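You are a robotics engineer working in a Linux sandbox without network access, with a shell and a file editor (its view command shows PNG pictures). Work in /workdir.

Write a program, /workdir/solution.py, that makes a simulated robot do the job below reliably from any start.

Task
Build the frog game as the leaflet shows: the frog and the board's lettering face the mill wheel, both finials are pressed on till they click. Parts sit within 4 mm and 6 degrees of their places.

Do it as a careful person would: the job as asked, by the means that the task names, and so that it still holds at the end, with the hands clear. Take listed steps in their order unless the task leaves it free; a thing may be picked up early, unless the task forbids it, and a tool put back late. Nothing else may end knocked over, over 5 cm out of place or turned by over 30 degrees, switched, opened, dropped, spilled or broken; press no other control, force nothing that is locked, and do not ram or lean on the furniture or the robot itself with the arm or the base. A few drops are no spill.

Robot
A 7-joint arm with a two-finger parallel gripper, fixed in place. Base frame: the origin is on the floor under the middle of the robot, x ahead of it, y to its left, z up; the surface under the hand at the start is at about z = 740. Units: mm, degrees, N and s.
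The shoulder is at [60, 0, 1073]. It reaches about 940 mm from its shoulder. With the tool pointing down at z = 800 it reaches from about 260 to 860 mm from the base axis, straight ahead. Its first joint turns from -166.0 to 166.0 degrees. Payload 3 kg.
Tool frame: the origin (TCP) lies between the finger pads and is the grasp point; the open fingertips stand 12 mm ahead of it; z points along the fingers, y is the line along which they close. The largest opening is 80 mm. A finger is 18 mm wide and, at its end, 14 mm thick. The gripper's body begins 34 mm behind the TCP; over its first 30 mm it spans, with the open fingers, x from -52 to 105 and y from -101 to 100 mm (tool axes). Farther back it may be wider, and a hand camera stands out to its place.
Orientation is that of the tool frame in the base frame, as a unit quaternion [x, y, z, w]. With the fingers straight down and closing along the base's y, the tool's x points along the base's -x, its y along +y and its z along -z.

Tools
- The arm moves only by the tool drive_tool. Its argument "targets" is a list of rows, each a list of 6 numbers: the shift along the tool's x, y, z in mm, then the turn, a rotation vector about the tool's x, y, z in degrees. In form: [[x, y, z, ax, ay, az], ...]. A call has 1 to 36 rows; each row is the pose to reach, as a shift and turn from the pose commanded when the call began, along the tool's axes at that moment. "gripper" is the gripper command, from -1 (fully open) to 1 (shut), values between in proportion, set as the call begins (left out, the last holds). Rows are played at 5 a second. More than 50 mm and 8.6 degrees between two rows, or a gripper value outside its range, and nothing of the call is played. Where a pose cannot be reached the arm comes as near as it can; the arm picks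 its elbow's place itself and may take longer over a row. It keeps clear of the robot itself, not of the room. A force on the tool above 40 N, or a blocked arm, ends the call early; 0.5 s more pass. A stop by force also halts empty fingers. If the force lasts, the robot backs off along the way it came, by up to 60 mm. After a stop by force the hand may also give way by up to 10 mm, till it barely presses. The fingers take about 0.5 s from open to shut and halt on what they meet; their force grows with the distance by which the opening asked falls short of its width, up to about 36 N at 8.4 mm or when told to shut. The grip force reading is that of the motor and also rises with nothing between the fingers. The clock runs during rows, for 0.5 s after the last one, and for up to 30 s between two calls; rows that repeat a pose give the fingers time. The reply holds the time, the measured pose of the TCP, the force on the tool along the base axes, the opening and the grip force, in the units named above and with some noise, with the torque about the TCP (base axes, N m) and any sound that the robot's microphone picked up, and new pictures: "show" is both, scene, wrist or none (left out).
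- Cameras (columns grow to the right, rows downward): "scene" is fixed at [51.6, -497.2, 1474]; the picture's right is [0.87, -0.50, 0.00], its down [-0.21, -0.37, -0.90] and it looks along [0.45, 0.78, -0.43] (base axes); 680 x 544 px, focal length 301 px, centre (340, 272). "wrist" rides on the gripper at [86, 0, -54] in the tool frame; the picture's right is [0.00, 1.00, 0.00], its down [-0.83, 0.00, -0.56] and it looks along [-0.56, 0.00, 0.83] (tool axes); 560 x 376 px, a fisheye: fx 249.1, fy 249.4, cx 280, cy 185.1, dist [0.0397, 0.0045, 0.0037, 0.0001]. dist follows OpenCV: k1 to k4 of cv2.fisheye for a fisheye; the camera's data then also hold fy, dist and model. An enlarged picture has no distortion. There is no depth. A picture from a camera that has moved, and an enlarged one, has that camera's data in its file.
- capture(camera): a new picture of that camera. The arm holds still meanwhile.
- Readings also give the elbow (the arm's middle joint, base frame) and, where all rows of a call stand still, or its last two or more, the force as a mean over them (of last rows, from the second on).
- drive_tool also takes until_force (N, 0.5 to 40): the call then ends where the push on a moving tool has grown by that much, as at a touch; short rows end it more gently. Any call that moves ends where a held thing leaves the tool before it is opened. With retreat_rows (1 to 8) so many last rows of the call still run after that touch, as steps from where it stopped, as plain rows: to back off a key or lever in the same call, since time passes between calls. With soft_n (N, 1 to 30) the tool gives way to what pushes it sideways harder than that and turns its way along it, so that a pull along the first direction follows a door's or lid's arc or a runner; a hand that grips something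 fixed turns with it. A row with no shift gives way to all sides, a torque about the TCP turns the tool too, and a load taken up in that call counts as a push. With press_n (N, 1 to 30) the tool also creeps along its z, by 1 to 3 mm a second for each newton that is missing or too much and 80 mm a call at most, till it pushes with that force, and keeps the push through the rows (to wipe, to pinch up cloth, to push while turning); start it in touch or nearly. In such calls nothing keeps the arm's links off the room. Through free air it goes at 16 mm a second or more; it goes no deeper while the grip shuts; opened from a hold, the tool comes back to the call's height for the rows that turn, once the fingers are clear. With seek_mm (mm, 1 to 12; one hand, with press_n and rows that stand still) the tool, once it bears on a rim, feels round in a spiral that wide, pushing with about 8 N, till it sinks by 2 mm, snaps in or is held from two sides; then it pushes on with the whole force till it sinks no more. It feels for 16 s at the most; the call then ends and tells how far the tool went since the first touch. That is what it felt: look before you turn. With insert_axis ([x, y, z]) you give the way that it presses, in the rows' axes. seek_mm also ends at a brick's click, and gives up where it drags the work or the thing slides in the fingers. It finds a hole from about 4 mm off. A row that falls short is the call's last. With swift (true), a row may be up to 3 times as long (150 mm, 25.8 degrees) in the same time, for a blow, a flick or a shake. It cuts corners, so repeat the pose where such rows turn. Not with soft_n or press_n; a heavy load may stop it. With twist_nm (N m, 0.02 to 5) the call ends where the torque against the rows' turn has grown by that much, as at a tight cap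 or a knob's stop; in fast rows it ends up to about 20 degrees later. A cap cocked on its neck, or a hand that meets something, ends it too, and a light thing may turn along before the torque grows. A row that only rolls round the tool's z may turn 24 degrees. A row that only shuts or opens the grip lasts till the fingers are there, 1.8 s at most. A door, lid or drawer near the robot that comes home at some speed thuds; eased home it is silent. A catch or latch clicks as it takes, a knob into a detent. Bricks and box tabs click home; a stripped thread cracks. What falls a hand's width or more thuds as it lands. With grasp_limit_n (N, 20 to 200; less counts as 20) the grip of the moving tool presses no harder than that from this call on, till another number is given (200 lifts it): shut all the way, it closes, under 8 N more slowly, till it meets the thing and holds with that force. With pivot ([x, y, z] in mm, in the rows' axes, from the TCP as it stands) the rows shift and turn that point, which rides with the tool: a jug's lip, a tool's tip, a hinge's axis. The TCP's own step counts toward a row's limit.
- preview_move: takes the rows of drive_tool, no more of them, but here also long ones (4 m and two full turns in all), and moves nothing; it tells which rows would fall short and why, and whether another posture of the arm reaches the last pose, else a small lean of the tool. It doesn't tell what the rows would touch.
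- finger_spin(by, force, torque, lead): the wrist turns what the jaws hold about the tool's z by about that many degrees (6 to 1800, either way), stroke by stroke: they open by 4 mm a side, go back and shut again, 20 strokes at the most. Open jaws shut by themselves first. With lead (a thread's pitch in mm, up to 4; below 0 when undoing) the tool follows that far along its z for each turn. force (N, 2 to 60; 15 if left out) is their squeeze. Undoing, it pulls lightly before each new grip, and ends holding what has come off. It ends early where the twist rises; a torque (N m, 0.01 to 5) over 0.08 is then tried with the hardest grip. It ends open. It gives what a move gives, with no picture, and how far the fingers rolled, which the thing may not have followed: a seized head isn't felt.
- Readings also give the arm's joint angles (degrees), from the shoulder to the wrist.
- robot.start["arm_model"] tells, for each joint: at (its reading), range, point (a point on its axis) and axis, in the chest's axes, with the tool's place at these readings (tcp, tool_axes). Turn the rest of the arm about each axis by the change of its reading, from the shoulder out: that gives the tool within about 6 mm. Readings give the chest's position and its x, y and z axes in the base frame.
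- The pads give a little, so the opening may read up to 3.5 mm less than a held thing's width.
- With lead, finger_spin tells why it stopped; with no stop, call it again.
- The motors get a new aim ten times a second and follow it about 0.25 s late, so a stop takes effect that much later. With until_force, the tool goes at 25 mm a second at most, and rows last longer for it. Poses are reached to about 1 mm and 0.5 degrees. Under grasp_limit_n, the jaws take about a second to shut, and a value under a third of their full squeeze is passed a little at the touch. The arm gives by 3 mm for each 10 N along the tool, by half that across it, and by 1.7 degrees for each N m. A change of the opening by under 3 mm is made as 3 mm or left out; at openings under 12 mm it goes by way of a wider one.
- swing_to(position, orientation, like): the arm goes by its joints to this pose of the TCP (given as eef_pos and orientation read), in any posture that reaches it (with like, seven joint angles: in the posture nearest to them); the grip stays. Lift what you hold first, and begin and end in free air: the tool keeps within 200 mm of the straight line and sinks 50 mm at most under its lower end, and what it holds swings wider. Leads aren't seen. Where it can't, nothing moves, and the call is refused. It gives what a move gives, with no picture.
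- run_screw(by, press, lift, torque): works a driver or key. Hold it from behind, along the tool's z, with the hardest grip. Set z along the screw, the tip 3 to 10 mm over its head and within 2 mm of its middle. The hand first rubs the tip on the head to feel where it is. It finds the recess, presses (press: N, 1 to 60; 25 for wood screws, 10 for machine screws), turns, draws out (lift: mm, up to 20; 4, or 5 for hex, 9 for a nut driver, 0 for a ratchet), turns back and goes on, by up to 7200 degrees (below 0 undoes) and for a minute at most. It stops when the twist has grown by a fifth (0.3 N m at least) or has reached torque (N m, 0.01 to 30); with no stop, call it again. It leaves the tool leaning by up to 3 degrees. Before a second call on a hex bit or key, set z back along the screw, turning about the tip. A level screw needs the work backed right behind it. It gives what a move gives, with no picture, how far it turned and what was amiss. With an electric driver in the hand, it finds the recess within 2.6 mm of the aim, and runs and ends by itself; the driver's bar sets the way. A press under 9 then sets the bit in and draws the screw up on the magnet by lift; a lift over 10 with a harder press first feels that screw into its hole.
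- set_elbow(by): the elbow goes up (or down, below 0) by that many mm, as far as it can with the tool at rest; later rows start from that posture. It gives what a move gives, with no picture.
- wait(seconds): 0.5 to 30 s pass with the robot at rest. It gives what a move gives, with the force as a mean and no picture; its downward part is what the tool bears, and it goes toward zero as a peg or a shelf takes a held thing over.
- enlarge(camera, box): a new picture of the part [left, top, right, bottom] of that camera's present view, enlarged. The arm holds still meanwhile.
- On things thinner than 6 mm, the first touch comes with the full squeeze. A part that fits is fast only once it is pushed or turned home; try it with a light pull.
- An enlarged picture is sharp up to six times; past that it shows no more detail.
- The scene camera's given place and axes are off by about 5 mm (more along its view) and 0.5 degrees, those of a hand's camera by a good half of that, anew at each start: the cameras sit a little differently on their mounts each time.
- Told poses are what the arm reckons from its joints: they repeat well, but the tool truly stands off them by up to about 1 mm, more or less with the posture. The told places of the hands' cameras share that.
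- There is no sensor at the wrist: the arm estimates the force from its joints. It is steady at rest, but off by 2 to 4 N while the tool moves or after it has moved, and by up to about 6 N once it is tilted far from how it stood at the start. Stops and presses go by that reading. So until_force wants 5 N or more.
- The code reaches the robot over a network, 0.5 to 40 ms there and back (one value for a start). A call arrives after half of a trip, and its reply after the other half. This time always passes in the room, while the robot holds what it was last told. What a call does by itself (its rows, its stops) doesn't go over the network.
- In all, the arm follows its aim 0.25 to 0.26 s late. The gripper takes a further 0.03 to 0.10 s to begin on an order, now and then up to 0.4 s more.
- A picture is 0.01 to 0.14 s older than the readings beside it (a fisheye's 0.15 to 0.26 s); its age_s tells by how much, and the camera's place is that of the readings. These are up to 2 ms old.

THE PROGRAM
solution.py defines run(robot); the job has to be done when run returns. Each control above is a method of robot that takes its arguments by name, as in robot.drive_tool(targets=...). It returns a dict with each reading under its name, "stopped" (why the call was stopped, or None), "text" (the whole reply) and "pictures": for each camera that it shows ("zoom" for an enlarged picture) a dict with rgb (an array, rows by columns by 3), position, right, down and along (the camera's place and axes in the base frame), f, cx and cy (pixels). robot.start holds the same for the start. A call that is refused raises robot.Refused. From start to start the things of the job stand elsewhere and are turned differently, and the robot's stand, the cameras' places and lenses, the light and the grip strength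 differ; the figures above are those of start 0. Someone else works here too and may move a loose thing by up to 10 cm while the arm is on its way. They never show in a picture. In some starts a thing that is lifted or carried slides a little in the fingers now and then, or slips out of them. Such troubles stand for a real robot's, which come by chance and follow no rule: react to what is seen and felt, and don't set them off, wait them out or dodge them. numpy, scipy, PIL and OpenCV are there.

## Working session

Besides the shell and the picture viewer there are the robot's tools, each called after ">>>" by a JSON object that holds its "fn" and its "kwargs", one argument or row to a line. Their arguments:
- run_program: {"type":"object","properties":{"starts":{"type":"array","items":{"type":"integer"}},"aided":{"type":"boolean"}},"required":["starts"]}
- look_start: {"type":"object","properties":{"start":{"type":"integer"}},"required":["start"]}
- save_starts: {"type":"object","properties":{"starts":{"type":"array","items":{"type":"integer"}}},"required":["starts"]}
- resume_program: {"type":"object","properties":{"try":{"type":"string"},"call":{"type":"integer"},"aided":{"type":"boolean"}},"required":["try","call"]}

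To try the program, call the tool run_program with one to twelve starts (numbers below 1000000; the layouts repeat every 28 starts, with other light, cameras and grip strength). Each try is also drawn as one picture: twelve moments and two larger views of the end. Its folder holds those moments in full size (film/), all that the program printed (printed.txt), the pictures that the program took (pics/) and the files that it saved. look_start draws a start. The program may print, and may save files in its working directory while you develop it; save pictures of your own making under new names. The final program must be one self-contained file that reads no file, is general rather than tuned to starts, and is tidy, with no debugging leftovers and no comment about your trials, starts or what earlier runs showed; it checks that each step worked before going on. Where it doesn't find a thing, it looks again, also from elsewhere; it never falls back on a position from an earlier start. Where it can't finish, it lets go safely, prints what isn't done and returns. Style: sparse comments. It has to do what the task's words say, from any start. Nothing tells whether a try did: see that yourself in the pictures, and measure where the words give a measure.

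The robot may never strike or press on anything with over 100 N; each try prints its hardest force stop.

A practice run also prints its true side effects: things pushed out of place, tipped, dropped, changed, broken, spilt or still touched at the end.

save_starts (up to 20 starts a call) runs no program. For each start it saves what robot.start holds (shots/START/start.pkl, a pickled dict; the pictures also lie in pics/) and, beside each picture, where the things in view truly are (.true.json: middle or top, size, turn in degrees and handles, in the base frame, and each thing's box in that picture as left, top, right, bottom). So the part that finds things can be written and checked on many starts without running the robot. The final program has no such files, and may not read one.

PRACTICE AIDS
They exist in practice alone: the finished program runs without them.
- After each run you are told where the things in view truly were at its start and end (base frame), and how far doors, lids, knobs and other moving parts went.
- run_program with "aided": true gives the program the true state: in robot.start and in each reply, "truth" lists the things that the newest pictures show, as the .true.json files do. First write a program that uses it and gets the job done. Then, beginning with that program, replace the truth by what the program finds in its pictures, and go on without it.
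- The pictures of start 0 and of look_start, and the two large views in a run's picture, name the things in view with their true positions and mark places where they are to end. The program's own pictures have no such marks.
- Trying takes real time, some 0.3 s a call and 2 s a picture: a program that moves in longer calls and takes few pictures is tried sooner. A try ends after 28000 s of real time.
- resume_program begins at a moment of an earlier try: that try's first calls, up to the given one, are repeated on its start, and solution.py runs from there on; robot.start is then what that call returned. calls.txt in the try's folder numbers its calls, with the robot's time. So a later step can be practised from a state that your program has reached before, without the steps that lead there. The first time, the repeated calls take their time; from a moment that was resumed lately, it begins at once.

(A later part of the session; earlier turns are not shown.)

```bash
cd /workdir && cat src/c_vision.py src/d_kinematics.py
```

```text
# ---------------------------------------------------------------- seeing

# Each colour is a convex patch in the plane of log(red / green) and log(green / blue).
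COLOURS = {name: ConvexHull(np.multiply(patch, (1, 0.6))).equations.tolist() for name, patch in {
    "green": [(-1.6, -0.1), (-0.05, -0.1), (-0.02, 0.7), (-1.6, 0.7)],
    "lime": [(-1.0, 0.6), (-0.04, 0.45), (-0.04, 3.0), (-1.0, 3.0)],
    "red": [(0.2, -0.4), (3.0, -0.4), (3.0, 0.7), (0.72, 0.7)],
    "yellow": [(-0.08, 0.3), (0.5, 0.95), (0.5, 4.0), (-0.08, 4.0)],
    "brass": [(-0.28, 0.6), (0.1, 0.55), (0.9, 1.15), (0.9, 4.0), (-0.28, 4.0)],
    "wood": [(0.05, 0.3), (0.5, 0.3), (0.75, 1.2), (0.1, 1.2)],
    "brown": [(0.18, 0.1), (0.9, 0.1), (0.9, 1.1), (0.18, 1.1)],
    "grey": [(-0.12, -0.3), (0.22, -0.3), (0.22, 0.6), (-0.12, 0.6)],
    "paper": [(-0.08, -0.08), (0.18, -0.08), (0.18, 0.32), (-0.08, 0.32)],
}.items()}
LEVEL, FREE = (8, 8, 0.5, 0.1, 0.1, 10), (8, 8, 8, 12, 12, 12)
SEEN, SURE = 0.3, 0.42


def likeness(rgb, colour):
    logs = np.log(rgb + np.float32(4))
    a, b = logs[..., 0] - logs[..., 1], 0.6 * (logs[..., 1] - logs[..., 2])
    outside = np.max([u * a + v * b + w for u, v, w in COLOURS[colour]], axis=0)
    return np.clip(0.5 - outside / 0.16, 0, 1)


def bounding(inner, outer, colours):
    """How far rows of samples inside an edge have their colour, and how far it ends at the edge."""
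    own, ends = np.zeros((2, *inner.shape[:2]), np.float32)
    for colour in set(colours):
        rows = colours == colour
        own[rows] = likeness(inner[rows], colour)
        if colour == "brown":
            ends[rows] = 1.2 * inner[rows, :, 1] < outer[rows, :, 1]
        else:
            ends[rows] = 1 - likeness(outer[rows], colour)
    return own, own * (0.35 + 0.65 * ends)


def camera_pose(picture):
    axes = np.array([picture["right"], picture["down"], picture["along"]]).T
    return frame(picture["position"], Rotation.from_matrix(axes).as_matrix())


def to_pixels(lens, points):
    """Projects points given in the camera's frame."""
    xy, z = points[..., :2], points[..., 2:]
    if lens.get("model") == "fisheye":
        theta = np.minimum(np.arctan2(norm(xy, axis=-1, keepdims=True), z), 1.6)
        flat = unit(xy) * theta * np.polyval([*lens["dist"][::-1], 1], theta ** 2)
    else:
        flat = xy / np.maximum(z, 1.0)
    return flat * [lens["f"], lens.get("fy", lens["f"])] + [lens["cx"] - 0.5, lens["cy"] - 0.5]


def sample(image, pixels):
    grid = pixels.astype(np.float32)
    return cv2.remap(image, grid[..., 0], grid[..., 1], cv2.INTER_LINEAR, borderMode=cv2.BORDER_REPLICATE)


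class Camera:
    """Holds what is learnt about the error of a camera's mount."""

    def __init__(self):
        self.error, self.calibrated = SAME, False


class View:
    def __init__(self, picture, camera, screens=()):
        self.lens, self.camera, self.screens = picture, camera, list(screens)
        self.told = camera_pose(picture)
        self.size = np.array(picture["rgb"].shape[1::-1])
        self.rgb = cv2.GaussianBlur(picture["rgb"].astype(np.float32), (0, 0), 0.7)

    @property
    def pose(self):
        return self.told @ self.camera.error

    def project(self, points):
        return to_pixels(self.lens, apply(inv(self.pose), points))

    def shows(self, points, screens=(), border=4):
        pixels = self.project(points)
        seen = np.all((pixels > border) & (pixels < self.size - 1 - border), axis=1)
        for model, T in [*self.screens, *screens]:
            seen[seen] = ~model.hides(apply(inv(T), self.pose[:3, 3]), apply(inv(T), points[seen]))
        return seen


def visible_edges(model, T, view, screens=()):
    """Indices of the edge samples in sight, and which of them bound a colour."""
    eye = apply(inv(T), view.pose[:3, 3])
    sight = unit(eye - model.points)
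    left, right = np.sum(model.left * sight, axis=1), np.sum(model.right * sight, axis=1)
    front = np.minimum(left, right) > 0.12
    outline = (left * right < 0) | (front & model.flat)
    index = np.flatnonzero((outline | front & model.sharp) & (abs(np.sum(model.tangents * sight, axis=1)) < 0.95))
    probes = model.points[index] + 0.15 * model.outward[index] + 0.6 * sight[index]
    index = index[view.shows(apply(T, probes), [(model, T), *screens])]
    return index, outline[index]


def edge_frames(model, T, view, index):
    """Pixels, tangents, outward normals and pixels per mm of edge samples."""
    points = model.points[index]
    pixels, ahead, outside = (view.project(apply(T, points + 0.1 * step))
                              for step in (0, model.tangents[index], model.outward[index]))
    tangents = unit(ahead - pixels)
    normals = tangents[:, ::-1] * [1, -1]
    normals *= np.where(np.sum(normals * (outside - pixels), axis=1) < 0, -1, 1)[:, None]
    return pixels, tangents, normals, view.lens["f"] / apply(inv(view.pose) @ T, points)[:, 2]


@dataclass
class Matches:
    view: View
    points: np.ndarray
    normals: np.ndarray
    pixels: np.ndarray
    weights: np.ndarray
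    outline: np.ndarray
    coloured: np.ndarray
    scale: np.ndarray

    def misfit(self, camera_from_thing):
        pixels = to_pixels(self.view.lens, apply(camera_from_thing, self.points))
        return np.sum((pixels - self.pixels) * self.normals, axis=1) / self.scale


def match_edges(model, T, view, screens, reach):
    """Looks for the picture's edge within reach of each visible edge sample."""
    index, outline = visible_edges(model, T, view, screens)
    if len(index) < 5:
        return None
    pixels, tangents, normals, scale = edge_frames(model, T, view, index)
    span = np.maximum(reach * scale, 1.5)[:, None]
    inset = int(np.clip(0.9 * np.median(scale), 3, 8))
    n = int(min(np.median(span), 60)) + inset + 2
    steps = np.arange(-n, n + 1.0)
    line = pixels[:, None] + steps[:, None] * normals[:, None]
    strip = sum(sample(view.rgb, line + k * tangents[:, None]) for k in (-1.5, 0, 1.5)) / 3
    slope = norm(np.gradient(strip, axis=1), axis=2)
    inner, bounded = bounding(np.roll(strip, inset, axis=1), np.roll(strip, -inset, axis=1), model.colours[index])
    contrast = slope / (slope + 2 + 0.03 * strip.mean(2))
    peaks = (slope >= np.roll(slope, 1, axis=1)) & (slope > np.roll(slope, -1, axis=1)) & (contrast > 0.25)
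    merit = contrast * np.where(outline[:, None], 0.15 + 0.85 * bounded, 0.1 + 0.2 * inner)
    score = merit * peaks * np.exp(-(steps / span) ** 2) * (abs(steps) < np.minimum(n - inset + 1, 1.5 * span))
    rows, best = np.arange(len(index)), score.argmax(1).clip(1, 2 * n - 1)
    before, at, after = (slope[rows, best + k] for k in (-1, 0, 1))
    offset = steps[best] + np.clip(0.5 * (after - before) / np.maximum(2 * at - before - after, 1e-6), -0.5, 0.5)
    weights = merit[rows, best] * (score[rows, best] > 0)
    return Matches(view, model.points[index], normals, pixels + offset[:, None] * normals, weights, outline,
                   inner[rows, best], scale)


def solve(misfit, x, sigma, weights, width, rounds=3):
    """Robust Gauss-Newton steps with a Gaussian prior about zero."""
    for _ in range(rounds):
        r = misfit(x)
        J = np.array([misfit(x + d) - r for d in 1e-3 * np.eye(len(x))]).T / 1e-3
        w = weights / (1 + (r / width) ** 2) ** 2 / (2 * width) ** 2
        H = J.T @ (J * w[:, None]) + np.diag(sigma ** -2.0)
        x = x - np.linalg.solve(H, J.T @ (w * r) + x / sigma ** 2)
    return x


@dataclass
class Fit:
    pose: np.ndarray
    quality: float = 0.0  # the share of the outline that was found, in the right colour
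    count: int = 0
    merit: float = 0.0  # a finer score, for choosing between fits

    @property
    def evidence(self):
        return self.count * max(self.merit - 0.15, 0.01)


def fit(model, guess, views, sigma, screens=(), pivot=None, reaches=(5, 3, 1.5, 0.8, 0.6)):
    """Moves the model onto the edges in the views. Sigma is the prior, in the pivot's frame."""
    pivot = shift(*apply(guess, model.middle)) if pivot is None else pivot
    local, x = inv(pivot) @ guess, np.zeros(6)
    for reach in reaches:
        found = [m for v in views if (m := match_edges(model, pivot @ twist(x) @ local, v, screens, reach))]
        if not found:
            return Fit(guess)
        cameras = [inv(m.view.pose) @ pivot for m in found]

        def misfit(x):
            return np.concatenate([m.misfit(C @ twist(x) @ local) for m, C in zip(found, cameras)])

        weights, outline, coloured, scale = (np.concatenate([getattr(m, name) for m in found])
                                             for name in ("weights", "outline", "coloured", "scale"))
        x = solve(misfit, x, np.array(sigma, float), weights, np.maximum(0.5 * reach, 0.7 / scale))
    off = abs(misfit(x)) / np.maximum(0.6, 1.2 / scale)
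    good, merit, count = (off < 1) & (weights > 0) & (coloured > 0.3), np.sqrt(weights) / (1 + 4 * off ** 2), outline.sum()
    return Fit(pivot @ twist(x) @ local, good[outline].sum() / (count + 3), count, merit[outline].sum() / (count + 3))


def calibrate(camera, model, T, views, screens=()):
    """Finds the error of the camera's mount from views of one thing from several sides."""
    sigma = np.r_[3, 3, 3, 0.4, 0.4, 0.4, 20, 20, 0.7, 0.05, 0.05, 5, [0.15, 0.15, 0.15, 0.02, 0.02, 0.02] * len(views)]
    x = np.r_[untwist(camera.error), np.zeros(len(sigma) - 6)]
    found = []
    for view in views:
        rough = rank(model, [raised(T, h) for h in (-6, 0, 6)], grid(25, 2), [view], screens, 2)[0][1]
        own = fit(model, rough, [view], (8, 8, 8, 1, 1, 2), screens)
        found.append(match_edges(model, own.pose, view, screens, 0.8))

    def misfit(x):
        return np.concatenate([m.misfit(inv(m.view.told @ twist(x[:6]) @ twist(wobble)) @ T @ twist(x[6:12]))
                               for m, wobble in zip(found, x[12:].reshape(-1, 6))])

    for width in (8, 2, 0.6, 0.3):
        weights = np.concatenate([m.weights for m in found]) * (width / 0.3) ** 2
        x = solve(misfit, x, sigma, weights, width, 2)
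    camera.error = twist(x[:6])
    return T @ twist(x[6:12]), abs(x[12:] / sigma[12:]).max()


def align(view, model, T, screens, sigma, guess=None):
    """Corrects the view's camera so that it shows the model where that is known to be."""
    found = fit(model, T if guess is None else guess, [view], sigma, screens, view.pose)
    if found.merit > SEEN and found.count > 60:
        view.camera.error = inv(view.told) @ T @ inv(found.pose) @ view.pose
    return found.merit > SEEN and found.count > 60


def grid(radius, step):
    ticks = np.arange(-(radius // step), radius // step + 1) * step
    return np.array([(x, y, 0.0) for x in ticks for y in ticks if np.hypot(x, y) <= radius])


def rank(model, poses, offsets, views, screens, step):
    """Slides each pose over the offsets to where its outline best bounds its colours; best first."""
    ranked = []
    for T in poses:
        total, count = np.zeros(len(offsets)), 12
        for view in views:
            index, outline = visible_edges(model, T, view, screens)
            index = index[outline][::1 + outline.sum() // 130]
            if len(index) < 5:
                continue
            _, _, normals, scale = edge_frames(model, T, view, index)
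            pixels = view.project(apply(T, model.points[index])[:, None] + offsets)
            across = (normals * np.maximum(1.5, 0.6 * step * scale)[:, None])[:, None]
            inner, outer = sample(view.rgb, pixels - across), sample(view.rgb, pixels + across)
            change = norm(inner - outer, axis=2)
            merit = change / (change + 8 + 0.15 * inner.mean(2)) * (0.1 + bounding(inner, outer, model.colours[index])[1])
            total, count = total + merit.sum(0), count + len(index)
        ranked.append((total.max() / count, shift(*offsets[total.argmax()]) @ T))
    return sorted(ranked, key=lambda item: -item[0])


def blobs(view, colour, height, size, centre, radius, count, screens=()):
    """Places on a level plane where the view shows a patch of the colour about that wide."""
    step = max(3.0, size / 16)
    ticks = np.arange(-radius, radius, step)
    points = np.dstack([*np.meshgrid(centre[0] + ticks, centre[1] + ticks), np.full((len(ticks),) * 2, height)])
    pixels = view.project(points)
    own = likeness(sample(view.rgb, pixels), colour) * np.all((pixels > 0) & (pixels < view.size), axis=2)
    own[own > 0] *= view.shows(points[own > 0] + 0.3 * (points[own > 0] - view.pose[:3, 3]), screens)
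    n = int(size / step)
    response = cv2.blur(own, (n, n)) - cv2.blur(own, (3 * n, 3 * n))
    places = []
    while len(places) < count and response.max() > 0.06:
        places.append(points.reshape(-1, 3)[response.argmax()])
        response[norm(points - places[-1], axis=2) < size] = 0
    return places


def triangulate(model, T, views, sigma, screens):
    """Fits the model in all views, starting from a fit in the first that may be off in depth."""
    ray = unit(apply(T, model.middle) - views[0].pose[:3, 3])
    depths = np.outer([0] if sigma is LEVEL else range(-70, 40, 2), ray)
    return fit(model, rank(model, [T], depths, views, screens, 3)[0][1], views, sigma, screens, reaches=(8, 5, 3, 2, 1, 0.6))


def search(model, rests, radius, views, screens, sigma=LEVEL):
    """The best fit of the model within the radius of one of the poses, turned any way about the vertical."""
    step = np.clip(model.radius / 18, 2.5, 10)
    yaws = np.linspace(0, 360, 4 * int(np.clip(0.7 * model.radius / step, 4, 12)), endpoint=False)
    middles = [apply(T, model.middle) for T in rests]
    poses = [shift(*p) @ rz(a) @ shift(*-p) @ T for T, p in zip(rests, middles) for a in yaws]
    ranked = rank(model, poses, grid(radius, step), views[:1], screens, step)[:6 if sigma is LEVEL else 14]
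    fits = [fit(model, T, views[:1], sigma, screens, reaches=(2 * step, 1.5 * step, step, 2, 1, 0.6)) for _, T in ranked]
    if views[1:]:
        fits = [triangulate(model, f.pose, views, sigma, screens) for f in fits]
    return max(fits, key=lambda f: f.evidence)


# ---------------------------------------------------------------- the arm


class Trouble(Exception):
    """A step did not go as planned."""
    weight = 1


class Impasse(Trouble):
    """A trouble that trying again will hardly mend."""
    weight = 4


class Kinematics:
    def __init__(self, start):
        model = start["arm_model"]
        chest = frame(start["chest position"], np.array(start["chest axes"]).T)
        self.at = np.array(model["at"])
        self.limits = np.array(model["range"]).T
        self.points = apply(chest, model["point"])
        self.axes = unit(np.array(model["axis"]) @ chest[:3, :3].T)
        self.tool = chest @ frame(model["tcp"], Rotation.from_matrix(np.array(model["tool_axes"]).T).as_matrix())
        self.shoulder = self.points[0]

    def forward(self, q):
        """Tool poses, joint points and joint axes for rows of joint angles."""
        T = np.tile(np.eye(4), (len(q), 1, 1))
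        points, axes = [], []
        for point, axis, turn in zip(self.points, self.axes, np.radians(q - self.at).T):
            points.append(T[:, :3, :3] @ point + T[:, :3, 3])
            axes.append(T[:, :3, :3] @ axis)
            K, turn = np.cross(np.eye(3), axis), turn[:, None, None]
            step = np.tile(np.eye(4), (len(q), 1, 1))
            step[:, :3, :3] += np.sin(turn) * K + (1 - np.cos(turn)) * (K @ K)
            step[:, :3, 3] = point - step[:, :3, :3] @ point
            T = T @ step
        return T @ self.tool, np.stack(points, 1), np.stack(axes, 1)

    def inverse(self, goals, seeds=None):
        """Joint angles with the elbow up, and a cost that is infinite where a goal is out of reach."""
        goals = np.array(goals)
        low, high = self.limits[0] + 7, self.limits[1] - 7
        low[3], high[3] = 33, self.limits[1, 3] - 3
        if seeds is None:
            R = goals[:, :3, :3] @ DOWN[:3, :3]
            azimuth = heading([R[:, 0, 0] + R[:, 1, 1], R[:, 1, 0] - R[:, 0, 1]])
            q = np.tile([0.0, 25, 0, 110, 0, 45, 0], (len(goals), 1))
            q[:, 0] = heading((goals[:, :3, 3] - 200 * goals[:, :3, 2] - self.shoulder).T)
            centre = self.limits[:, 6].mean()
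            q[:, 6] = (q[:, 0] - azimuth - centre + 180) % 360 - 180 + centre
        else:
            q = np.broadcast_to(seeds, (len(goals), 7)).astype(float)
        freedom = np.array([1, 1, 0.05, 1, 1, 1, 1])
        for _ in range(30):
            q = np.clip(q, low, high)
            T, points, axes = self.forward(q)
            turn = Rotation.from_matrix(goals[:, :3, :3] @ T[:, :3, :3].transpose(0, 2, 1)).as_rotvec()
            error = np.c_[(goals[:, :3, 3] - T[:, :3, 3]) / 300, turn]
            missed = norm(error, axis=1)
            if missed.max() < 1e-3:
                break
            Jt = np.concatenate([np.cross(axes, T[:, None, :3, 3] - points) / 300, axes], axis=2)
            free = Jt * freedom[:, None]
            pull = np.linalg.solve(Jt.transpose(0, 2, 1) @ free + 1e-3 * np.eye(6), error[..., None])
            step = np.degrees(free @ pull)[..., 0]
            q = q + step / np.maximum(1, abs(step).max(1, keepdims=True) / 25)
        q = np.clip(q, low, high)
        cramped = np.maximum(0, 1 - np.minimum(q - low, high - q) / 20)
        return q, np.where(missed < 2e-3, np.sum(cramped ** 2, axis=1), np.inf)
```

```bash
cd /workdir && cat src/e_arm.py src/f_scene.py
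```

```text
class Arm:
    def __init__(self, robot):
        self.robot, self.kinematics, self.camera = robot, Kinematics(robot.start), Camera()
        self.clicks = 0
        self.note(robot.start)
        self.lens = robot.capture(camera="wrist")["pictures"]["wrist"]
        self.mount = inv(self.pose) @ camera_pose(self.lens)
        self.fixed = View(robot.start["pictures"]["scene"], Camera())

    def note(self, reply):
        self.pose = frame(reply["eef_pos"], Rotation.from_quat(reply["orientation"]).as_matrix())
        self.joints, self.gap = np.array(reply["joint angles"]), reply["finger_gap"]
        self.push, self.stopped = reply["wrist_force"][2], reply["stopped"]
        self.clicks += any(sound in str(reply.get("heard")) for sound in ("snap", "click"))
        self.still, self.picture = False, None
        return not self.stopped

    def follow(self, poses, **options):
        """Plays the poses as rows, measured from where the tool is. True unless it was stopped."""
        origin = self.pose
        for k in range(0, len(poses), 36):
            rows = [untwist(inv(origin) @ T).tolist() for T in poses[k:k + 36]]
            if not self.note(self.robot.drive_tool(targets=rows, **options)):
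                return False
            origin = poses[k + len(rows) - 1]
        return True

    def drive(self, goal, step=30, **options):
        return self.follow(line(self.pose, goal, step), **options)

    def rise(self, height, step=30):
        return self.drive(raised(self.pose, height), step)

    def settle(self, goal, heights):
        """Comes down over the goal in steps, each of which makes up for the error of the last."""
        return all(self.drive(raised(goal, height), 5, until_force=9) for height in heights)

    def swing(self, joints):
        """Goes by the joints, or by rows along the same way where that is refused."""
        for q in np.linspace(self.joints, joints, int(abs(joints - self.joints)[0] / 60) + 2)[1:]:
            way = self.kinematics.forward(np.linspace(self.joints, q, int(abs(q - self.joints).max() / 10) + 2))[0][1:]
            quaternion = Rotation.from_matrix(way[-1][:3, :3]).as_quat()
            try:
                self.note(self.robot.swing_to(position=way[-1][:3, 3].tolist(), orientation=quaternion.tolist(), like=q.tolist()))
            except self.robot.Refused:
                self.follow([T for a, b in zip([self.pose, *way], way) for T in line(a, b, 30)])
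            if self.stopped:
                return False
        return True

    def set_gap(self, gap):
        self.follow([self.pose] * 2, gripper=float(np.clip(1 - gap / 40, -1, 1)))

    def rest(self):
        if not self.still:
            self.note(self.robot.wait(seconds=0.5))
            self.still = True

    def as_view(self, picture):
        return View(picture, self.camera, [(gripper_model(round(self.gap)), self.pose)])

    def view(self):
        self.rest()
        self.picture = self.picture or self.robot.capture(camera="wrist")["pictures"]["wrist"]
        return self.as_view(self.picture)

    def enlarge(self, camera, lens, pose, centre, radius):
        self.rest()
        p = apply(inv(pose), centre)
        half = min(radius * norm(p) / max(p[2], 1), 0.9 * p[2])
        pixels = to_pixels(lens, p + half * np.array([EX, -EX, EY, -EY]))
        low, high = np.maximum(pixels.min(0), 0), np.minimum(pixels.max(0), lens["rgb"].shape[1::-1])
        if angle(p, EZ) < 65 and min(high - low) >= 20:
            return self.robot.enlarge(camera=camera, box=[int(v) for v in (*low, *high)])["pictures"]["zoom"]

    def zoom(self, centre, radius):
        """The hand camera's enlarged view of a ball in the room, or its whole view if that is no better."""
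        picture = self.enlarge("wrist", self.lens, self.pose @ self.mount @ self.camera.error, centre, radius)
        return self.as_view(picture) if picture else self.view()

    def watch(self, centre, radius):
        """The same for the fixed camera."""
        fixed = self.fixed
        radius = max(radius, norm(centre - fixed.pose[:3, 3]) / 7)
        picture = self.enlarge("scene", fixed.lens, fixed.pose, centre, radius)
        picture = picture or self.robot.capture(camera="scene")["pictures"]["scene"]
        return View(picture, fixed.camera, self.body(self.pose, self.joints))

    def body(self, pose, joints):
        """The hand and the links as placed models."""
        _, (points,), _ = self.kinematics.forward(joints[None])
        chain = [points[0] - 350 * EZ, points[1], points[3], points[5], points[6]]
        links = [(ROD, shift(*a) @ onto(EZ, b - a) @ shift(z=-r) @ np.diag([r, r, norm(b - a) + 2 * r, 1]))
                 for a, b, r in zip(chain, chain[1:], (105, 105, 90, 65))]
        return [(hand_model(round(self.gap)), pose), *links]


# ---------------------------------------------------------------- the scene


@dataclass
class Place:
    stand: "Thing"  # None on the bench
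    local: np.ndarray
    depth: float  # how far a part goes down from the first touch
    cost: float = 0.0

    @property
    def pose(self):
        return self.stand.pose @ self.local if self.stand else self.local


class Thing:
    """Its pose is kept relative to what carries it, and is None while it has to be looked for."""

    def __init__(self, kind, seat=None, carrier=None, local=None):
        self.kind, self.model, self.name, self.seat = kind, kind.model, kind.name, seat
        self.carrier, self.local, self.gripped, self.hint = carrier, local, None, None
        self.clicked = self.detour = self.fallen = self.read = False
        self.views, self.leads, self.bound_for = [], [], []

    @property
    def seated(self):
        return self.carrier is self.seat.stand

    @property
    def done(self):
        return self.seated and (self.clicked or self.kind is not FINIAL)

    @property
    def pose(self):
        base = SAME if self.carrier is None else self.carrier.pose
        return None if base is None or self.local is None else base @ self.local

    @property
    def middle(self):
        return apply(self.pose, self.model.middle)

    def put(self, pose, carrier=None):
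        self.carrier, self.local = carrier, self.kind.usual(pose) if carrier is None else inv(carrier.pose) @ pose

    def lose(self):
        if self.pose is not None:
            self.hint = self.middle
        self.fallen |= self.carrier is not None
        self.carrier, self.local, self.read = None, None, False


class Scene:
    def __init__(self, arm):
        self.arm = arm
        self.table, self.rack, self.holder, self.leaflet = self.fixtures = [Thing(k) for k in (TABLE, RACK, HOLDER, LEAFLET)]

        def seat(x, y, z, depth):
            return Place(self.table, shift(x, y, DECK + z), depth)

        posts = [Thing(POST, seat(s * 132.1, 92.1, -19, 19), self.holder, shift(s * 30 - 25, 25, 6)) for s in SIDES]
        self.parts = [
            Thing(FROG, seat(0, 39.2, 0, 6)),
            Thing(WHEEL, seat(0, -54, 22, 12)),
            *(Thing(HOOP, seat(s * 80, -54, -20, 20), self.holder, shift(s * 45, -30, 6)) for s in SIDES),
            *posts,
            Thing(BACK, seat(0, 92.1, 0, 95), self.rack, shift(-52, 0, 8) @ rz(90)),
            *(Thing(SIDE, seat(s * 132.2, 0, 0, 95), self.rack, shift(26 - s * 26, 0, 8)) for s in SIDES),
            *(Thing(FINIAL, Place(post, shift(z=115), 10)) for post in posts),
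        ]
        self.slots = [(p.kind, Place(p.carrier, p.local, 17)) for p in self.parts if p.carrier is self.holder]
        racked = ([(BACK, shift(y=y) @ rz(90)) for y in (0, -55, 55)] + [(SIDE, shift(y=y)) for y in (0, -25, 25)]
                  + [(SIDE, shift(0, y - 40, 85.5) @ rx(-90)) for y in (-55, 55)])
        self.slots += [(kind, Place(self.rack, shift(x, 0, 8) @ rz(a) @ T, 19))
                       for kind, T in racked for x in (-52, 0, 52) for a in (0, 180)]
        self.ground = []

    def known(self, *without):
        return [t for t in self.fixtures + self.parts if t.pose is not None and t not in without]

    def held(self):
        return next((p for p in self.parts if p.carrier is self.arm), None)

    def is_empty(self, stand):
        return stand.kind in (RACK, HOLDER) and all(p.carrier is not stand for p in self.parts)

    def screens(self, *without):
        return [(t.model, t.pose) for t in self.known(*without)]

    def outline(self, thing):
        """The model to look for, with what a stand still holds, and the things that may hide it."""
        load = [p for p in self.parts if p.carrier is thing and thing is not self.table]
        model = joined([(thing.model, SAME), *((p.model, p.local) for p in load)]) if load else thing.model
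        return model, self.screens(thing, *load)

    def floor(self, point, without=None):
        """The height of what a thing would lie on there."""
        for stand, height in ((self.table, DECK), (self.holder, HOLDER.model.high[2]), (self.rack, 8)):
            if stand in self.known(without) and all(abs(apply(inv(stand.pose), point)[:2]) < stand.model.high[:2]):
                return stand.pose[2, 3] + height
        return BENCH_Z if self.table.pose is None else self.table.pose[2, 3]

    def align_cameras(self, overview):
        """Learns how the fixed camera sits, from its view of what the hand's camera has found."""
        model = joined(self.screens(self.leaflet))
        offsets = grid(30, 2) @ overview.pose[:3, :3].T
        guess = rank(model, [SAME], offsets, [overview], (), 2)[0][1]
        overview.camera.calibrated = align(overview, model, SAME, (), (6, 6, 12, 0.6, 0.6, 0.6), guess)

    def side_views(self, centre, radius, stand=None):
        """The fixed camera's view, if it can be used, brought in line with a stand that was just measured."""
        views = [self.arm.watch(centre, radius)] if self.arm.fixed.camera.calibrated else []
        if views and stand:
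            model, screens = self.outline(stand)
            align(views[0], model, stand.pose, screens, (0.1, 0.1, 0.1, 0.08, 0.08, 0.01))
        return views

    def close_ups(self, part, stand=None):
        radius = part.model.radius + 12
        return [self.arm.zoom(part.middle, radius), *self.side_views(part.middle, radius, stand)]

    def sightings(self, thing, centre, radius):
        """Where the thing may lie, by its colour, and how far off each of those points it may be."""
        view, (colour, width, height, spread) = self.arm.view(), thing.kind.patch
        screens = [(model, T) for model, T in self.outline(thing)[1]
                   if not thing.fallen or {colour, "paper"} & set(model.colours)]
        eye, points = view.pose[:3, 3], []
        for p in blobs(view, colour, BENCH_Z + height, width, centre, radius, 4, screens):
            ray = [p + (eye - p) * k / (eye - p)[2] - height * EZ for k in range(int(DECK), -1, -2)]
            points.append((next((q for q in ray if q[2] < self.floor(q, thing) + 2), ray[-1]), spread))
        if thing.fallen or thing in self.fixtures:
            points += [(centre + step, 120) for step in sorted(grid(250 * (thing.kind is POST), 170), key=norm)]
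        return [(np.r_[p[:2], self.floor(p, thing)], reach) for p, reach in points]

    def spot(self, thing, centre, radius, least=SEEN):
        """Looks for the thing about the centre, from where the hand is."""
        if thing.fallen:
            return self.spot_in_slot(thing) or self.follow_leads(thing) or self.gather_leads(thing, centre, radius)
        (model, screens), best = self.outline(thing), Fit(None)
        for point, reach in self.sightings(thing, centre, radius):
            if best.merit < SURE:
                view = self.arm.view() if thing in self.fixtures else self.arm.zoom(point + 15 * EZ, model.radius + reach + 15)
                found = search(model, [shift(*point) @ resting(model, turn) for turn in thing.kind.lies], reach, [view], screens)
                if found.merit > best.merit and found.count > 30 and self.vacant(thing, found.pose):
                    best = found
        if best.merit > least:
            thing.put(best.pose)
            self.ground += list(apply(best.pose, thing.model.hull)[:, :2])
        return best.merit > least

    def spot_in_slot(self, part):
        """Sees whether a part that fell has dropped into a slot or its seat below."""
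        model, screens = part.model, self.screens(part)
        places = [p for p in [part.seat, *self.free_slots(part)] if p.stand.pose is not None
                  and norm((apply(p.pose, model.middle) - part.hint)[:2]) < 40]
        if not places:
            return False
        middle = apply(places[0].pose, model.middle)
        views = [self.arm.zoom(middle, model.radius + 45), *self.side_views(middle, model.radius + 45)]
        fits = []
        for place in places:
            slides = np.outer(range(-28, 29, 2) if place.stand is self.rack else [0], place.stand.pose[:3, 1])
            pivot = frame(raised(place.pose, 8)[:3, 3], place.stand.pose[:3, :3])
            leans = [SAME] if place is part.seat else [turn(a) for turn in (rx, ry) for a in range(-15, 16, 3)]
            poses = [pivot @ lean @ inv(pivot) @ place.pose @ turn for lean in leans for turn in part.kind.alike]
            T = rank(model, poses, slides, views, screens, 2)[0][1]
            fits.append(fit(model, T, views, (1, 1, 0.5, 2, 2, 1), screens, pivot))
        found, place = max(zip(fits, places), key=lambda pair: pair[0].evidence)
        if found.merit > SEEN + 0.05 and found.count > 60:
            part.put(found.pose, place.stand)
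            part.fallen = False
        return not part.fallen

    def gather_leads(self, part, centre, radius):
        """Notes where a part that fell seems to lie, flat or aslant, to be checked from another side."""
        model, screens, leads = part.model, self.screens(part), []

        def examine(point, reach, views, tilts, sigma):
            rests = [shift(*point) @ resting(model, tilt @ turn) for turn in part.kind.lies for tilt in tilts]
            leads.append((search(model, rests, reach, views, screens, sigma), views))
            leads.sort(key=lambda lead: -lead[0].evidence * (0.2 + self.vacant(part, lead[0].pose)))

        def unsure():
            return not (leads and leads[0][0].merit > SURE and leads[0][0].evidence > 45 and self.vacant(part, leads[0][0].pose))

        for point, reach in self.sightings(part, centre, radius):
            if unsure():
                size = model.radius + reach + 15
                examine(point, reach, [self.arm.zoom(point + 15 * EZ, size), *self.side_views(point, size)], [SAME], LEVEL)
        for slant, (lead, views) in itertools.product((0, 25, 50, 80, 115)[:4 + (part.kind is FROG)], leads[:2]):
            if unsure():
                tilts = [rz(-a) @ rx(slant) @ rz(a) for a in range(0, 360, 45 if slant else 360)]
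                middle = apply(lead.pose, model.middle)
                examine([*middle[:2], self.floor(middle)], 10 + 0.4 * model.radius, views, tilts, FREE)
        part.leads += [lead for lead in leads[:3] if lead[0].merit > 0.24]
        return False

    def follow_leads(self, part):
        model, screens, leads, part.leads = part.model, self.screens(part), part.leads, []
        for lead, views in sorted(leads, key=lambda lead: -lead[0].evidence):
            view = self.arm.zoom(apply(lead.pose, model.middle), model.radius + 25)
            found = self.rest(part, triangulate(model, lead.pose, [*views, view], FREE, screens), [*views, view])
            check = fit(model, found.pose, [view], (0.4,) * 6, screens, reaches=(1.5, 0.8, 0.6))
            if check.count < 45:
                part.leads.append((lead, views))
            elif min(found.merit, check.merit) > SEEN and found.evidence > 40 and self.vacant(part, found.pose):
                part.put(found.pose)
                part.views = [*views, view]
                return True
        return False

    def rest(self, part, aslant, views):
        """The fit of the part lying flat, unless the views clearly favour the one aslant."""
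        flat = levelled(part.model, part.kind.usual(aslant.pose), self.floor(apply(aslant.pose, part.model.middle)))
        found = fit(part.model, flat, views, LEVEL, self.screens(part))
        return aslant if aslant.evidence > 1.2 * found.evidence else found

    def vacant(self, thing, pose):
        others = [t for t in self.known(thing) if t.carrier is not thing]
        return all(norm(apply(pose, thing.model.middle) - t.middle) > 12 and distance(thing.model, pose, t.model, t.pose, 0) > -5
                   for t in others)

    def refresh(self):
        """Follows up things under the hand that are no longer where they were. True if there were any."""
        moved, view = False, self.arm.view()
        for thing in self.known(self.leaflet):
            model, screens = self.outline(thing)
            if not (thing.carrier or self.is_empty(thing) or thing.fallen) and angle(view.pose[:3, 3] - thing.middle, EZ) < 55:
                before, found = thing.pose, fit(model, thing.pose, [view], LEVEL, screens)
                if found.count > 30 and (found.merit < SEEN or apart(before, found.pose)[0] > 6):
                    moved |= self.spot(thing, thing.middle, 150 + model.radius, SURE) and apart(before, thing.pose)[0] > 4
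        return moved

    def measure(self, part):
        """Takes a close look at a part that is about to be gripped. False if it lies otherwise than was thought."""
        view, before, screens = self.arm.zoom(part.middle, part.model.radius + 12), part.pose, self.screens(part)
        if part.carrier:
            self.measure_stand(part.carrier, view)
        sigma = (1, 1, 0.1, 0.1, 0.1, 2) if part.carrier else (8, 8, 0.1, 0.1, 0.1, 15)
        if part.fallen:
            views = [view, *part.views]
            part.put(self.rest(part, fit(part.model, before, views, FREE, screens), views).pose)
        found = fit(part.model, part.pose, [view], sigma, screens)
        if found.merit < SURE and not part.carrier:
            turned = search(part.model, [before], 12, [view], screens)
            found = turned if turned.evidence > 1.25 * found.evidence else found
        if found.merit < SEEN:
            part.lose()
            raise Trouble("it is not where it was")
        part.put(found.pose, part.carrier)
        return apart(before, part.pose)[1] < 8

    def measure_held(self, part, stand=None):
        """Sees how the part sits between the fingers. False if it has moved there and can't be seen well."""
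        hand, model, screens, views = self.arm.pose, part.model, self.screens(part), self.close_ups(part, stand)
        chunky = part.kind in (FROG, WHEEL, FINIAL)
        firm = (0.7, 0.7, 0.5, 4, 4, 4) if chunky else (0.5, 0.6, 0.4, 2.5 if part.kind is HOOP else 0.5, 0.6, 0.8)
        kept = fit(model, hand @ part.gripped, views, firm, screens, hand)
        across = part.local[1, :3]
        square = across * [1, 1, 0] if part.kind is FINIAL and abs(across[2]) < 0.7 else nearest_axis(across)
        starts = [rx(a) @ part.local for a in (range(-24, 25, 8) if part.kind is HOOP else [0])]
        starts += [onto(part.local[:3, :3] @ square, EY) @ part.local] * int(angle(across, square) > 4)
        turned = [hand @ ry(s * a) @ start for s in SIDES for a in (1, 4, 8, 13, 19, 27, 37, 50) for start in starts]
        pivot = hand @ ry(heading([-hand[2, 2], -hand[2, 0]]))
        slid = rank(model, turned, np.outer(range(-6, 15 if chunky else 31, 2), pivot[:3, 2]), views, screens, 2)
        loose = np.maximum(firm, (1.5, 0, 4, 6 if part.kind is HOOP else 0, 4, 0))
        best = max((fit(model, T, views, loose, screens, pivot) for _, T in [(0, part.pose), *slid[:5]]), key=lambda f: f.evidence)
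        moved = best.evidence > 1.3 * kept.evidence
        if moved:
            part.gripped = inv(hand) @ best.pose
        part.put((best if moved else kept).pose, self.arm)
        return chunky or not moved or any(self.exposure(part, hand, view) > 0.2 for view in views[1:])

    def exposure(self, part, hand, view):
        """How well the view would show the held part from the side."""
        T = hand @ part.local
        share = view.shows(apply(T, part.model.wire), self.screens(part)).mean()
        return share * abs(unit(hand[:3, 3] - view.pose[:3, 3]) @ hand[:3, 1])

    def measure_stand(self, stand, view):
        model, screens = self.outline(stand)
        sigma = (1, 1, 0.2, 1, 1, 1.5) if stand.kind is POST else LEVEL
        found = fit(model, stand.pose, [self.arm.view(), view], sigma, screens, stand.pose)
        if found.merit < 0.25:
            if self.is_empty(stand):
                self.slots = [(kind, place) for kind, place in self.slots if place.stand is not stand]
            else:
                (stand.carrier or stand).lose()
            raise Trouble(f"the {stand.name} is not where it was")
        stand.put(found.pose, stand.carrier)

    def confirm(self, part):
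        """Whether the part is seen to sit in its seat."""
        seat, screens, views = part.seat.pose, self.screens(part), self.close_ups(part)
        spins = [rx(a) for a in range(0, 90, 15)] if part.kind is WHEEL else [SAME]
        found = max((fit(part.model, seat @ spin, views, (1, 1, 1, 3, 3, 3), screens) for spin in spins), key=lambda f: f.merit)
        off = norm(apply(found.pose, part.model.middle) - apply(seat, part.model.middle))
        axes = {"mill wheel": [0], "finial": [2]}.get(part.name, [0, 2])
        return found.merit > SEEN and off < 3.5 and all(angle(found.pose[:3, k], seat[:3, k]) < 5 for k in axes)

    def shows_lettering(self, board, view):
        points = apply(board.pose, [(x, -4.5, z) for x in range(-80, 81, 2) for z in range(62, 86, 2)])
        seen = view.shows(points, self.screens(board))
        if seen.mean() < 0.4 or angle(board.middle - view.pose[:3, 3], board.pose[:3, 1]) > 75:
            return False
        ground, letters = np.percentile(sample(view.rgb, view.project(points[seen])[None])[..., 0], [25, 90])
        return letters > 1.7 * ground

    def clearings(self, part):
        points = self.table.pose[:3, 3] + grid(600, 20)
        inside, free = self.inland(points), self.elbow_room(part, points)
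        score = np.minimum(free, 150) - 0.15 * abs(norm(points[:, :2], axis=1) - 560)
        found = []
        for k in np.argsort(-score):
            p = points[k]
            if inside[k] > 0.2 * part.model.radius and free[k] > 45 and self.floor(p) == p[2]:
                found += [p] * all(norm(p - other) > 70 for other in found)
        return found[:3]

    def is_free(self, part, place):
        return all(distance(part.model, place.pose, *other, 15) >= 15 for other in self.screens(part, place.stand))

    def free_slots(self, part):
        return [p for kind, p in self.slots if kind is part.kind and p.stand.pose is not None and self.is_free(part, p)]

    def stopovers(self, part):
        places = [Place(None, shift(*p) @ resting(part.model, turn), 0, 3.0) for p in self.clearings(part) for turn in part.kind.stands]
        slots = [] if part.kind is POST and part.detour else self.free_slots(part)
        return slots + [p for p in places if self.is_free(part, p)]

    def inland(self, points):
        """How far the points lie within the ground that things were seen to stand on."""
        bounds = ConvexHull(self.ground).equations
        return -(points[..., :2] @ bounds[:, :2].T + bounds[:, 2]).max(-1)

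    def elbow_room(self, part, points):
        return KDTree(np.vstack([apply(T, model.wire)[:, :2] for model, T in self.screens(part)])).query(points[..., :2])[0]

    def room(self, hand, T, things, limit):
        """Distances from the hand at that pose to the bench and to each of the things."""
        return np.array([bottom(hand, T) - BENCH_Z, *(distance(hand, T, *thing, limit) for thing in things)]).clip(None, limit)
```

```bash
cd /workdir && sed -n 1,290p src/g_build.py
```

```text
# ---------------------------------------------------------------- the job

HOVER = 55.0


@dataclass
class Move:
    grip: Grip
    place: Place
    cost: float


class Builder:
    def __init__(self, robot):
        self.arm = Arm(robot)
        self.scene = Scene(self.arm)
        self.kinematics = self.arm.kinematics
        self.lookouts = []

    def must(self, went_well):
        part = self.scene.held()
        if part and self.arm.gap < 3:
            part.lose()
            self.arm.set_gap(80 if self.aloft(self.arm.pose)[2, 3] < self.arm.pose[2, 3] + 20 else 20)
            raise Trouble("it slipped out of the fingers")
        if not went_well:
            raise Trouble(f"the arm was stopped: {self.arm.stopped}")

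    def aloft(self, T, extra=0.0):
        """The pose over T at which the hand and its load pass over everything on the bench."""
        scene, part = self.scene, self.scene.held()
        skyline = max([BENCH_Z + 135] + [top(t.model, t.pose) for t in scene.known(part, scene.leaflet)])
        lowest = min(bottom(hand_model(80), T), bottom(part.model, T @ part.local) if part else np.inf)
        return raised(T, max(0.0, skyline + 25 + extra - lowest))

    def travel(self, goal):
        """Goes up, and over everything to above the goal."""
        arm, part, leaflet = self.arm, self.scene.held(), self.scene.leaflet
        load = [(hand_model(80), SAME)] + ([(part.model, part.local)] if part else [])
        seeds = np.array([arm.joints, self.kinematics.inverse([goal])[0][0]])
        for extra, inward in ((0, 0), (25, 0), (25, 30), (60, 30), (110, 60), (160, 120)):
            ends = [self.aloft(T, extra) for T in (arm.pose, goal)]
            ends = [shift(*-inward * unit(T[:3, 3] * [1, 1, 0])) @ T for T in ends]
            joints, cost = self.kinematics.inverse(ends, seeds)
            path = self.kinematics.forward(np.linspace(*joints, 16))[0]
            gaps = [min(distance(m, T @ local, leaflet.model, leaflet.pose, 25) for m, local in load)
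                    for T in path] if leaflet.pose is not None else [25]
            sag = max(self.aloft(T)[2, 3] - T[2, 3] for T in path)
            if np.isfinite(cost[1]) and sag < 10 and min(gaps) >= min(gaps[0], gaps[-1]) - 2:
                break
        else:
            raise Trouble("there is no free way there")
        if ends[0][2, 3] > arm.pose[2, 3] + 3:
            self.must(arm.follow(line(arm.pose, self.aloft(arm.pose), 30) + line(self.aloft(arm.pose), ends[0], 30)))
        self.must(arm.swing(joints[1]))
        if extra:
            self.must(arm.drive(self.aloft(goal)))

    def vantages(self, target, choices, height=1150.0):
        """Reachable tool poses that look at the target, for pairs of a turn and a tilt of the hand."""
        poses = []
        for turn, tilt in choices:
            R = rz(heading(target - self.kinematics.shoulder) + turn) @ ry(tilt) @ DOWN
            ray = apply(R @ ry(-24), EZ)
            poses.append(shift(*(target + ray * (height - target[2]) / ray[2])) @ R @ shift(*-self.arm.mount[:3, 3]))
        return [T for T, cost in zip(poses, self.kinematics.inverse(poses)[1]) if np.isfinite(cost)]

    def find(self, thing):
        """Looks for a thing from here, then from elsewhere."""
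        scene, arm = self.scene, self.arm
        ahead = apply(rz(heading(arm.pose[:3, 3])), [650, 0, BENCH_Z])
        middle = ahead if scene.table.pose is None else scene.table.pose[:3, 3]
        if thing is scene.leaflet:
            thing.hint = middle + 300 * unit(middle * [1, 1, 0])
        centre, radius = (middle, 560) if thing.hint is None else (thing.hint, 250 + thing.model.radius)
        thing.leads = []
        if scene.spot(thing, centre, radius):
            return
        sweep = [apply(rz(heading(middle) + a), [r, 0, BENCH_Z]) for a, r in ((0, 680), (-28, 680), (25, 700), (-50, 560))]
        for target in sweep if thing.hint is None else [thing.hint, *sweep]:
            for T in self.vantages(target, ((0, 10), (180, 25), (90, 10), (-90, 10), (0, -10)))[:4 if target is thing.hint else 2]:
                self.travel(T)
                if scene.spot(thing, target, 400):
                    return
        raise Impasse(f"the {thing.name} is nowhere to be seen")

    def calibrate(self):
        """Views the table from several sides to learn how the camera sits on the hand."""
        arm, table, views = self.arm, self.scene.table, []
        for choices in (((100, 0), (80, 10), (60, 0)), ((180, 25), (140, 25)), ((-100, 0), (-80, 10), (-60, 0)),
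                        ((0, -12),), ((0, 18), (0, 8), (0, 0))):
            for T in self.vantages(table.middle, choices, 1130)[:1]:
                self.travel(T)
                views.append(arm.zoom(table.middle, 190))
        pose, strain = calibrate(arm.camera, TABLE.model, table.pose, views)
        if strain > 6:
            arm.camera.error = SAME
            table.lose()
            raise Trouble("the views of the game table don't agree")
        arm.camera.calibrated = True
        table.put(pose)

    def tour(self):
        """Goes round the lookouts, which together see behind everything on the bench."""
        arm, table = self.arm, self.scene.table
        if not self.lookouts:
            r, a = norm(table.middle[:2]), heading(table.middle)
            for turn, radius, angles in ((0, r - 120, (-35, -8, 22)), (180, min(r + 170, 830), (32, 13, -13, -32))):
                for b in angles:
                    self.lookouts += self.vantages(apply(rz(a + b), [radius, 0, BENCH_Z]), [(turn, 15), (turn - 25, 15), (turn + 25, 15)])[:1]
        for T in self.lookouts:
            self.travel(T)
            if arm.gap < 75:
                arm.set_gap(80)
            yield arm.view()

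    def survey(self):
        scene = self.scene
        if scene.table.pose is None:
            self.find(scene.table)
        overview = self.arm.watch(scene.table.middle, 380)
        if not self.arm.camera.calibrated:
            self.calibrate()
        for thing in scene.fixtures + scene.parts:
            if thing.pose is None:
                self.find(thing)
        scene.align_cameras(overview)
        return True

    def read_board(self, board):
        """Makes sure which face of the back board bears the lettering."""
        def lettered():
            return any(self.scene.shows_lettering(board, view) for view in self.scene.close_ups(board))

        for _ in SIDES:
            board.read = lettered()
            front = heading(board.pose[:3, 1]) - heading(board.middle - self.kinematics.shoulder)
            for T in self.vantages(board.middle, [(front + a, tilt) for a in (0, 30, -30) for tilt in (-10, 0)])[:2]:
                if not board.read:
                    self.travel(T)
                    self.scene.refresh()
                    board.read = lettered()
            if board.read:
                return
            board.local = board.local @ rz(180)
        raise Trouble("its lettering can't be seen")

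    def effort(self, poses, lift):
        """The cost of reaching each pose and the one that far above it."""
        if not poses:
            return [], np.zeros(0)
        joints, cost = self.kinematics.inverse(poses)
        return joints, cost + self.kinematics.inverse(list(map(raised, poses, np.broadcast_to(lift, len(poses)))), joints)[1]

    def crowding(self, T, joints, gap, things, least=1.0):
        """The cost of how near the hand and wrist come to things on the way down to the pose."""
        hand, room = hand_model(round(gap)), 12
        for height in (0, 15, 40, 90, 160):
            room = np.minimum(room, self.scene.room(hand, raised(T, height), things, 12))
            if room.min() < least:
                return np.inf
        _, (points,), (axes,) = self.kinematics.forward(joints[None])
        wrist = np.array([points[5] + k * 55 * axes[5] - back * axes[4] for k in (-1, 0, 1) for back in (0, 90, 180)])
        if any(model.clearance(apply(inv(P), wrist), 70) < 60 + least for model, P in things):
            return np.inf
        return 2 * np.sum((1 - room / 12) ** 2)

    def holds(self, part, pose):
        """The grips that can take the part at that pose, cheap ones first, with the fingertips off the floor."""
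        scene, others = self.scene, self.scene.screens(part)
        found = [g for g in part.kind.grips if (T := pose @ g.pose)[2, 2] < -0.55 and abs(T[2, 1]) < 0.5]
        joints, costs = self.effort([g.at(pose) for g in found], HOVER)
        costs += [g.cost for g in found]
        for k in np.argsort(costs)[:np.isfinite(costs).sum()]:
            grip, fingers = found[k], gripper_model(round(found[k].opening))
            least = max(0.0, bottom(part.model, pose) + 2 - bottom(fingers, pose @ grip.pose))
            for short in np.arange(least, 11.5, 2.5):
                if scene.room(fingers, raised(grip.at(pose), short), others, 2).min() >= 1:
                    grip = replace(grip, pose=inv(pose) @ raised(pose @ grip.pose, short), by_tips=short > 7)
                    cost = costs[k] + (short - least) / 3 + self.crowding(grip.at(pose), joints[k], grip.opening, [*others, (part.model, pose)])
                    if np.isfinite(cost):
                        yield replace(grip, cost=cost)
                    break

    def plan(self, part, places, pose=None):
        """A cheap move to one of the places, for the part lying at the pose or else as it is held."""
        held, others = pose is None, self.scene.screens(part)
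        options = iter([Grip(inv(part.local), self.arm.gap)]) if held else self.holds(part, pose)
        places = [replace(p, local=p.local @ turn) for p in places for turn in part.kind.alike]
        best = Move(None, None, np.inf)
        while places and not best.grip and (batch := list(itertools.islice(options, 12))):
            pairs = [(g, p, T) for p in places for g in batch if (T := p.pose @ g.pose)[2, 2] < -0.45 and abs(T[2, 1]) < 0.6]
            joints, costs = self.effort([T for _, _, T in pairs], [p.depth + (10 if held else 25) for _, p, _ in pairs])
            costs += [g.cost + p.cost + 2 * abs(T[2, 1]) for g, p, T in pairs]
            for k in np.argsort(costs)[:300]:
                grip, place, T = pairs[k]
                if costs[k] < best.cost - 0.1:
                    cost = costs[k] + self.crowding(T, joints[k], grip.width + 10, others, -1.5 if held else 1.0)
                    best = min(best, Move(grip, place, cost), key=lambda move: move.cost)
        return best if best.grip else None

    def route(self, part, pose):
        """The next move toward the seat: straight there, or else by way of places for a new grip."""
        direct = self.plan(part, [part.seat], pose)
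        if direct and not part.detour:
            return direct
        bound_for, part.bound_for = part.bound_for, []
        if pose is None and (move := self.plan(part, bound_for)):
            return move
        goals, spare = [part.seat], self.scene.stopovers(part)
        for _ in range(2):
            onward = [(p, self.plan(part, goals, p.pose)) for p in spare]
            goals = [replace(p, cost=p.cost + move.cost) for p, move in onward if move]
            spare = [p for p, move in onward if not move]
            if move := self.plan(part, goals, pose):
                return move
        return direct

    def share_seats(self, part):
        """Lets twins trade seats if that makes for easier moves."""
        def cost(part, seat):
            move = self.plan(part, [seat], part.pose)
            return move.cost if move else 15

        for twin in self.scene.known(part):
            if twin.kind is part.kind and not twin.seated:
                if cost(part, twin.seat) + cost(twin, part.seat) < cost(part, part.seat) + cost(twin, twin.seat) - 0.5:
                    part.seat, twin.seat = twin.seat, part.seat

    def access(self, part, poses):
        """The cost of gripping the part if others stood at the given poses; None takes one away."""
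        kept = {p: (p.carrier, p.local) for p in poses}
        for p in poses:
            p.carrier, p.local = None, poses[p]
        cost = min((grip.cost for grip in itertools.islice(self.holds(part, part.pose), 6)), default=np.inf)
        for p in poses:
            p.carrier, p.local = kept[p]
        return cost

    def pick(self, part, grip):
        arm, scene = self.arm, self.scene
        self.travel(grip.at(part.pose))
        if scene.refresh():
            return
        self.must(arm.drive(raised(grip.at(part.pose), HOVER), 12, gripper=1 - grip.opening / 40))
        if not scene.measure(part):
            return
        self.must(arm.settle(grip.at(part.pose), (35, 4, 0)))
        if grip.by_tips:
            arm.drive(raised(arm.pose, -6), 1, until_force=6)
            arm.rise(0.8)
        arm.set_gap(0)
        if abs(arm.gap - grip.width) > 3.5:
            arm.set_gap(grip.opening)
            raise Trouble("the fingers did not close on it")
        place = Place(part.carrier, part.local, 0)
        part.put(part.pose @ grip.lean, arm)
        way = 24 * (part.pose[:3, :3] @ nearest_axis(part.pose[2, :3]) if place.stand else EZ)
        part.gripped = gripped = part.local
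        part.fallen = False
        start = arm.pose
        self.must(arm.drive(shift(*way) @ start, 6))
        scene.measure_held(part, place.stand)
        if apart(inv(gripped), inv(part.local))[0] > 7:
            arm.drive(start, 3, until_force=7)
            self.release(part, place)
            raise Trouble("it slid in the fingers")

    def release(self, part, place):
        arm = self.arm
        arm.set_gap(arm.gap + 10)
        part.put(place.pose, place.stand)
        self.must(arm.follow([arm.pose @ shift(z=-8)] + line(arm.pose @ shift(z=-8), raised(arm.pose, HOVER), 15)))

    def lower(self, aim, depth):
        """Lines up over a place and goes down till the part bears on something."""
        arm = self.arm
        if arm.settle(aim, depth + np.array([9, 5.5, 2.5])):
            way = [arm.pose]
            for height, step in ((max(depth - 5, 1), 1), (np.clip(depth - 5, 1, 12), 5), (-5, 1.5)):
                way += line(way[-1], raised(aim, height), step)
            arm.follow(way[1:], until_force=7)
        self.must(True)

    def show(self, part):
        """Holds the part where the fixed camera sees it from the side, and measures it there."""
        arm, scene = self.arm, self.scene
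        spots = [arm.pose[:3, 3], *(t.middle for t in scene.known() if t.kind in (TABLE, RACK, HOLDER)), *scene.clearings(part)]
        poses = [self.aloft(shift(*p[:2]) @ rz(a) @ shift(*-arm.pose[:3, 3]) @ arm.pose) for p in spots for a in range(0, 360, 30)]
        joints, costs = self.kinematics.inverse(poses)
```

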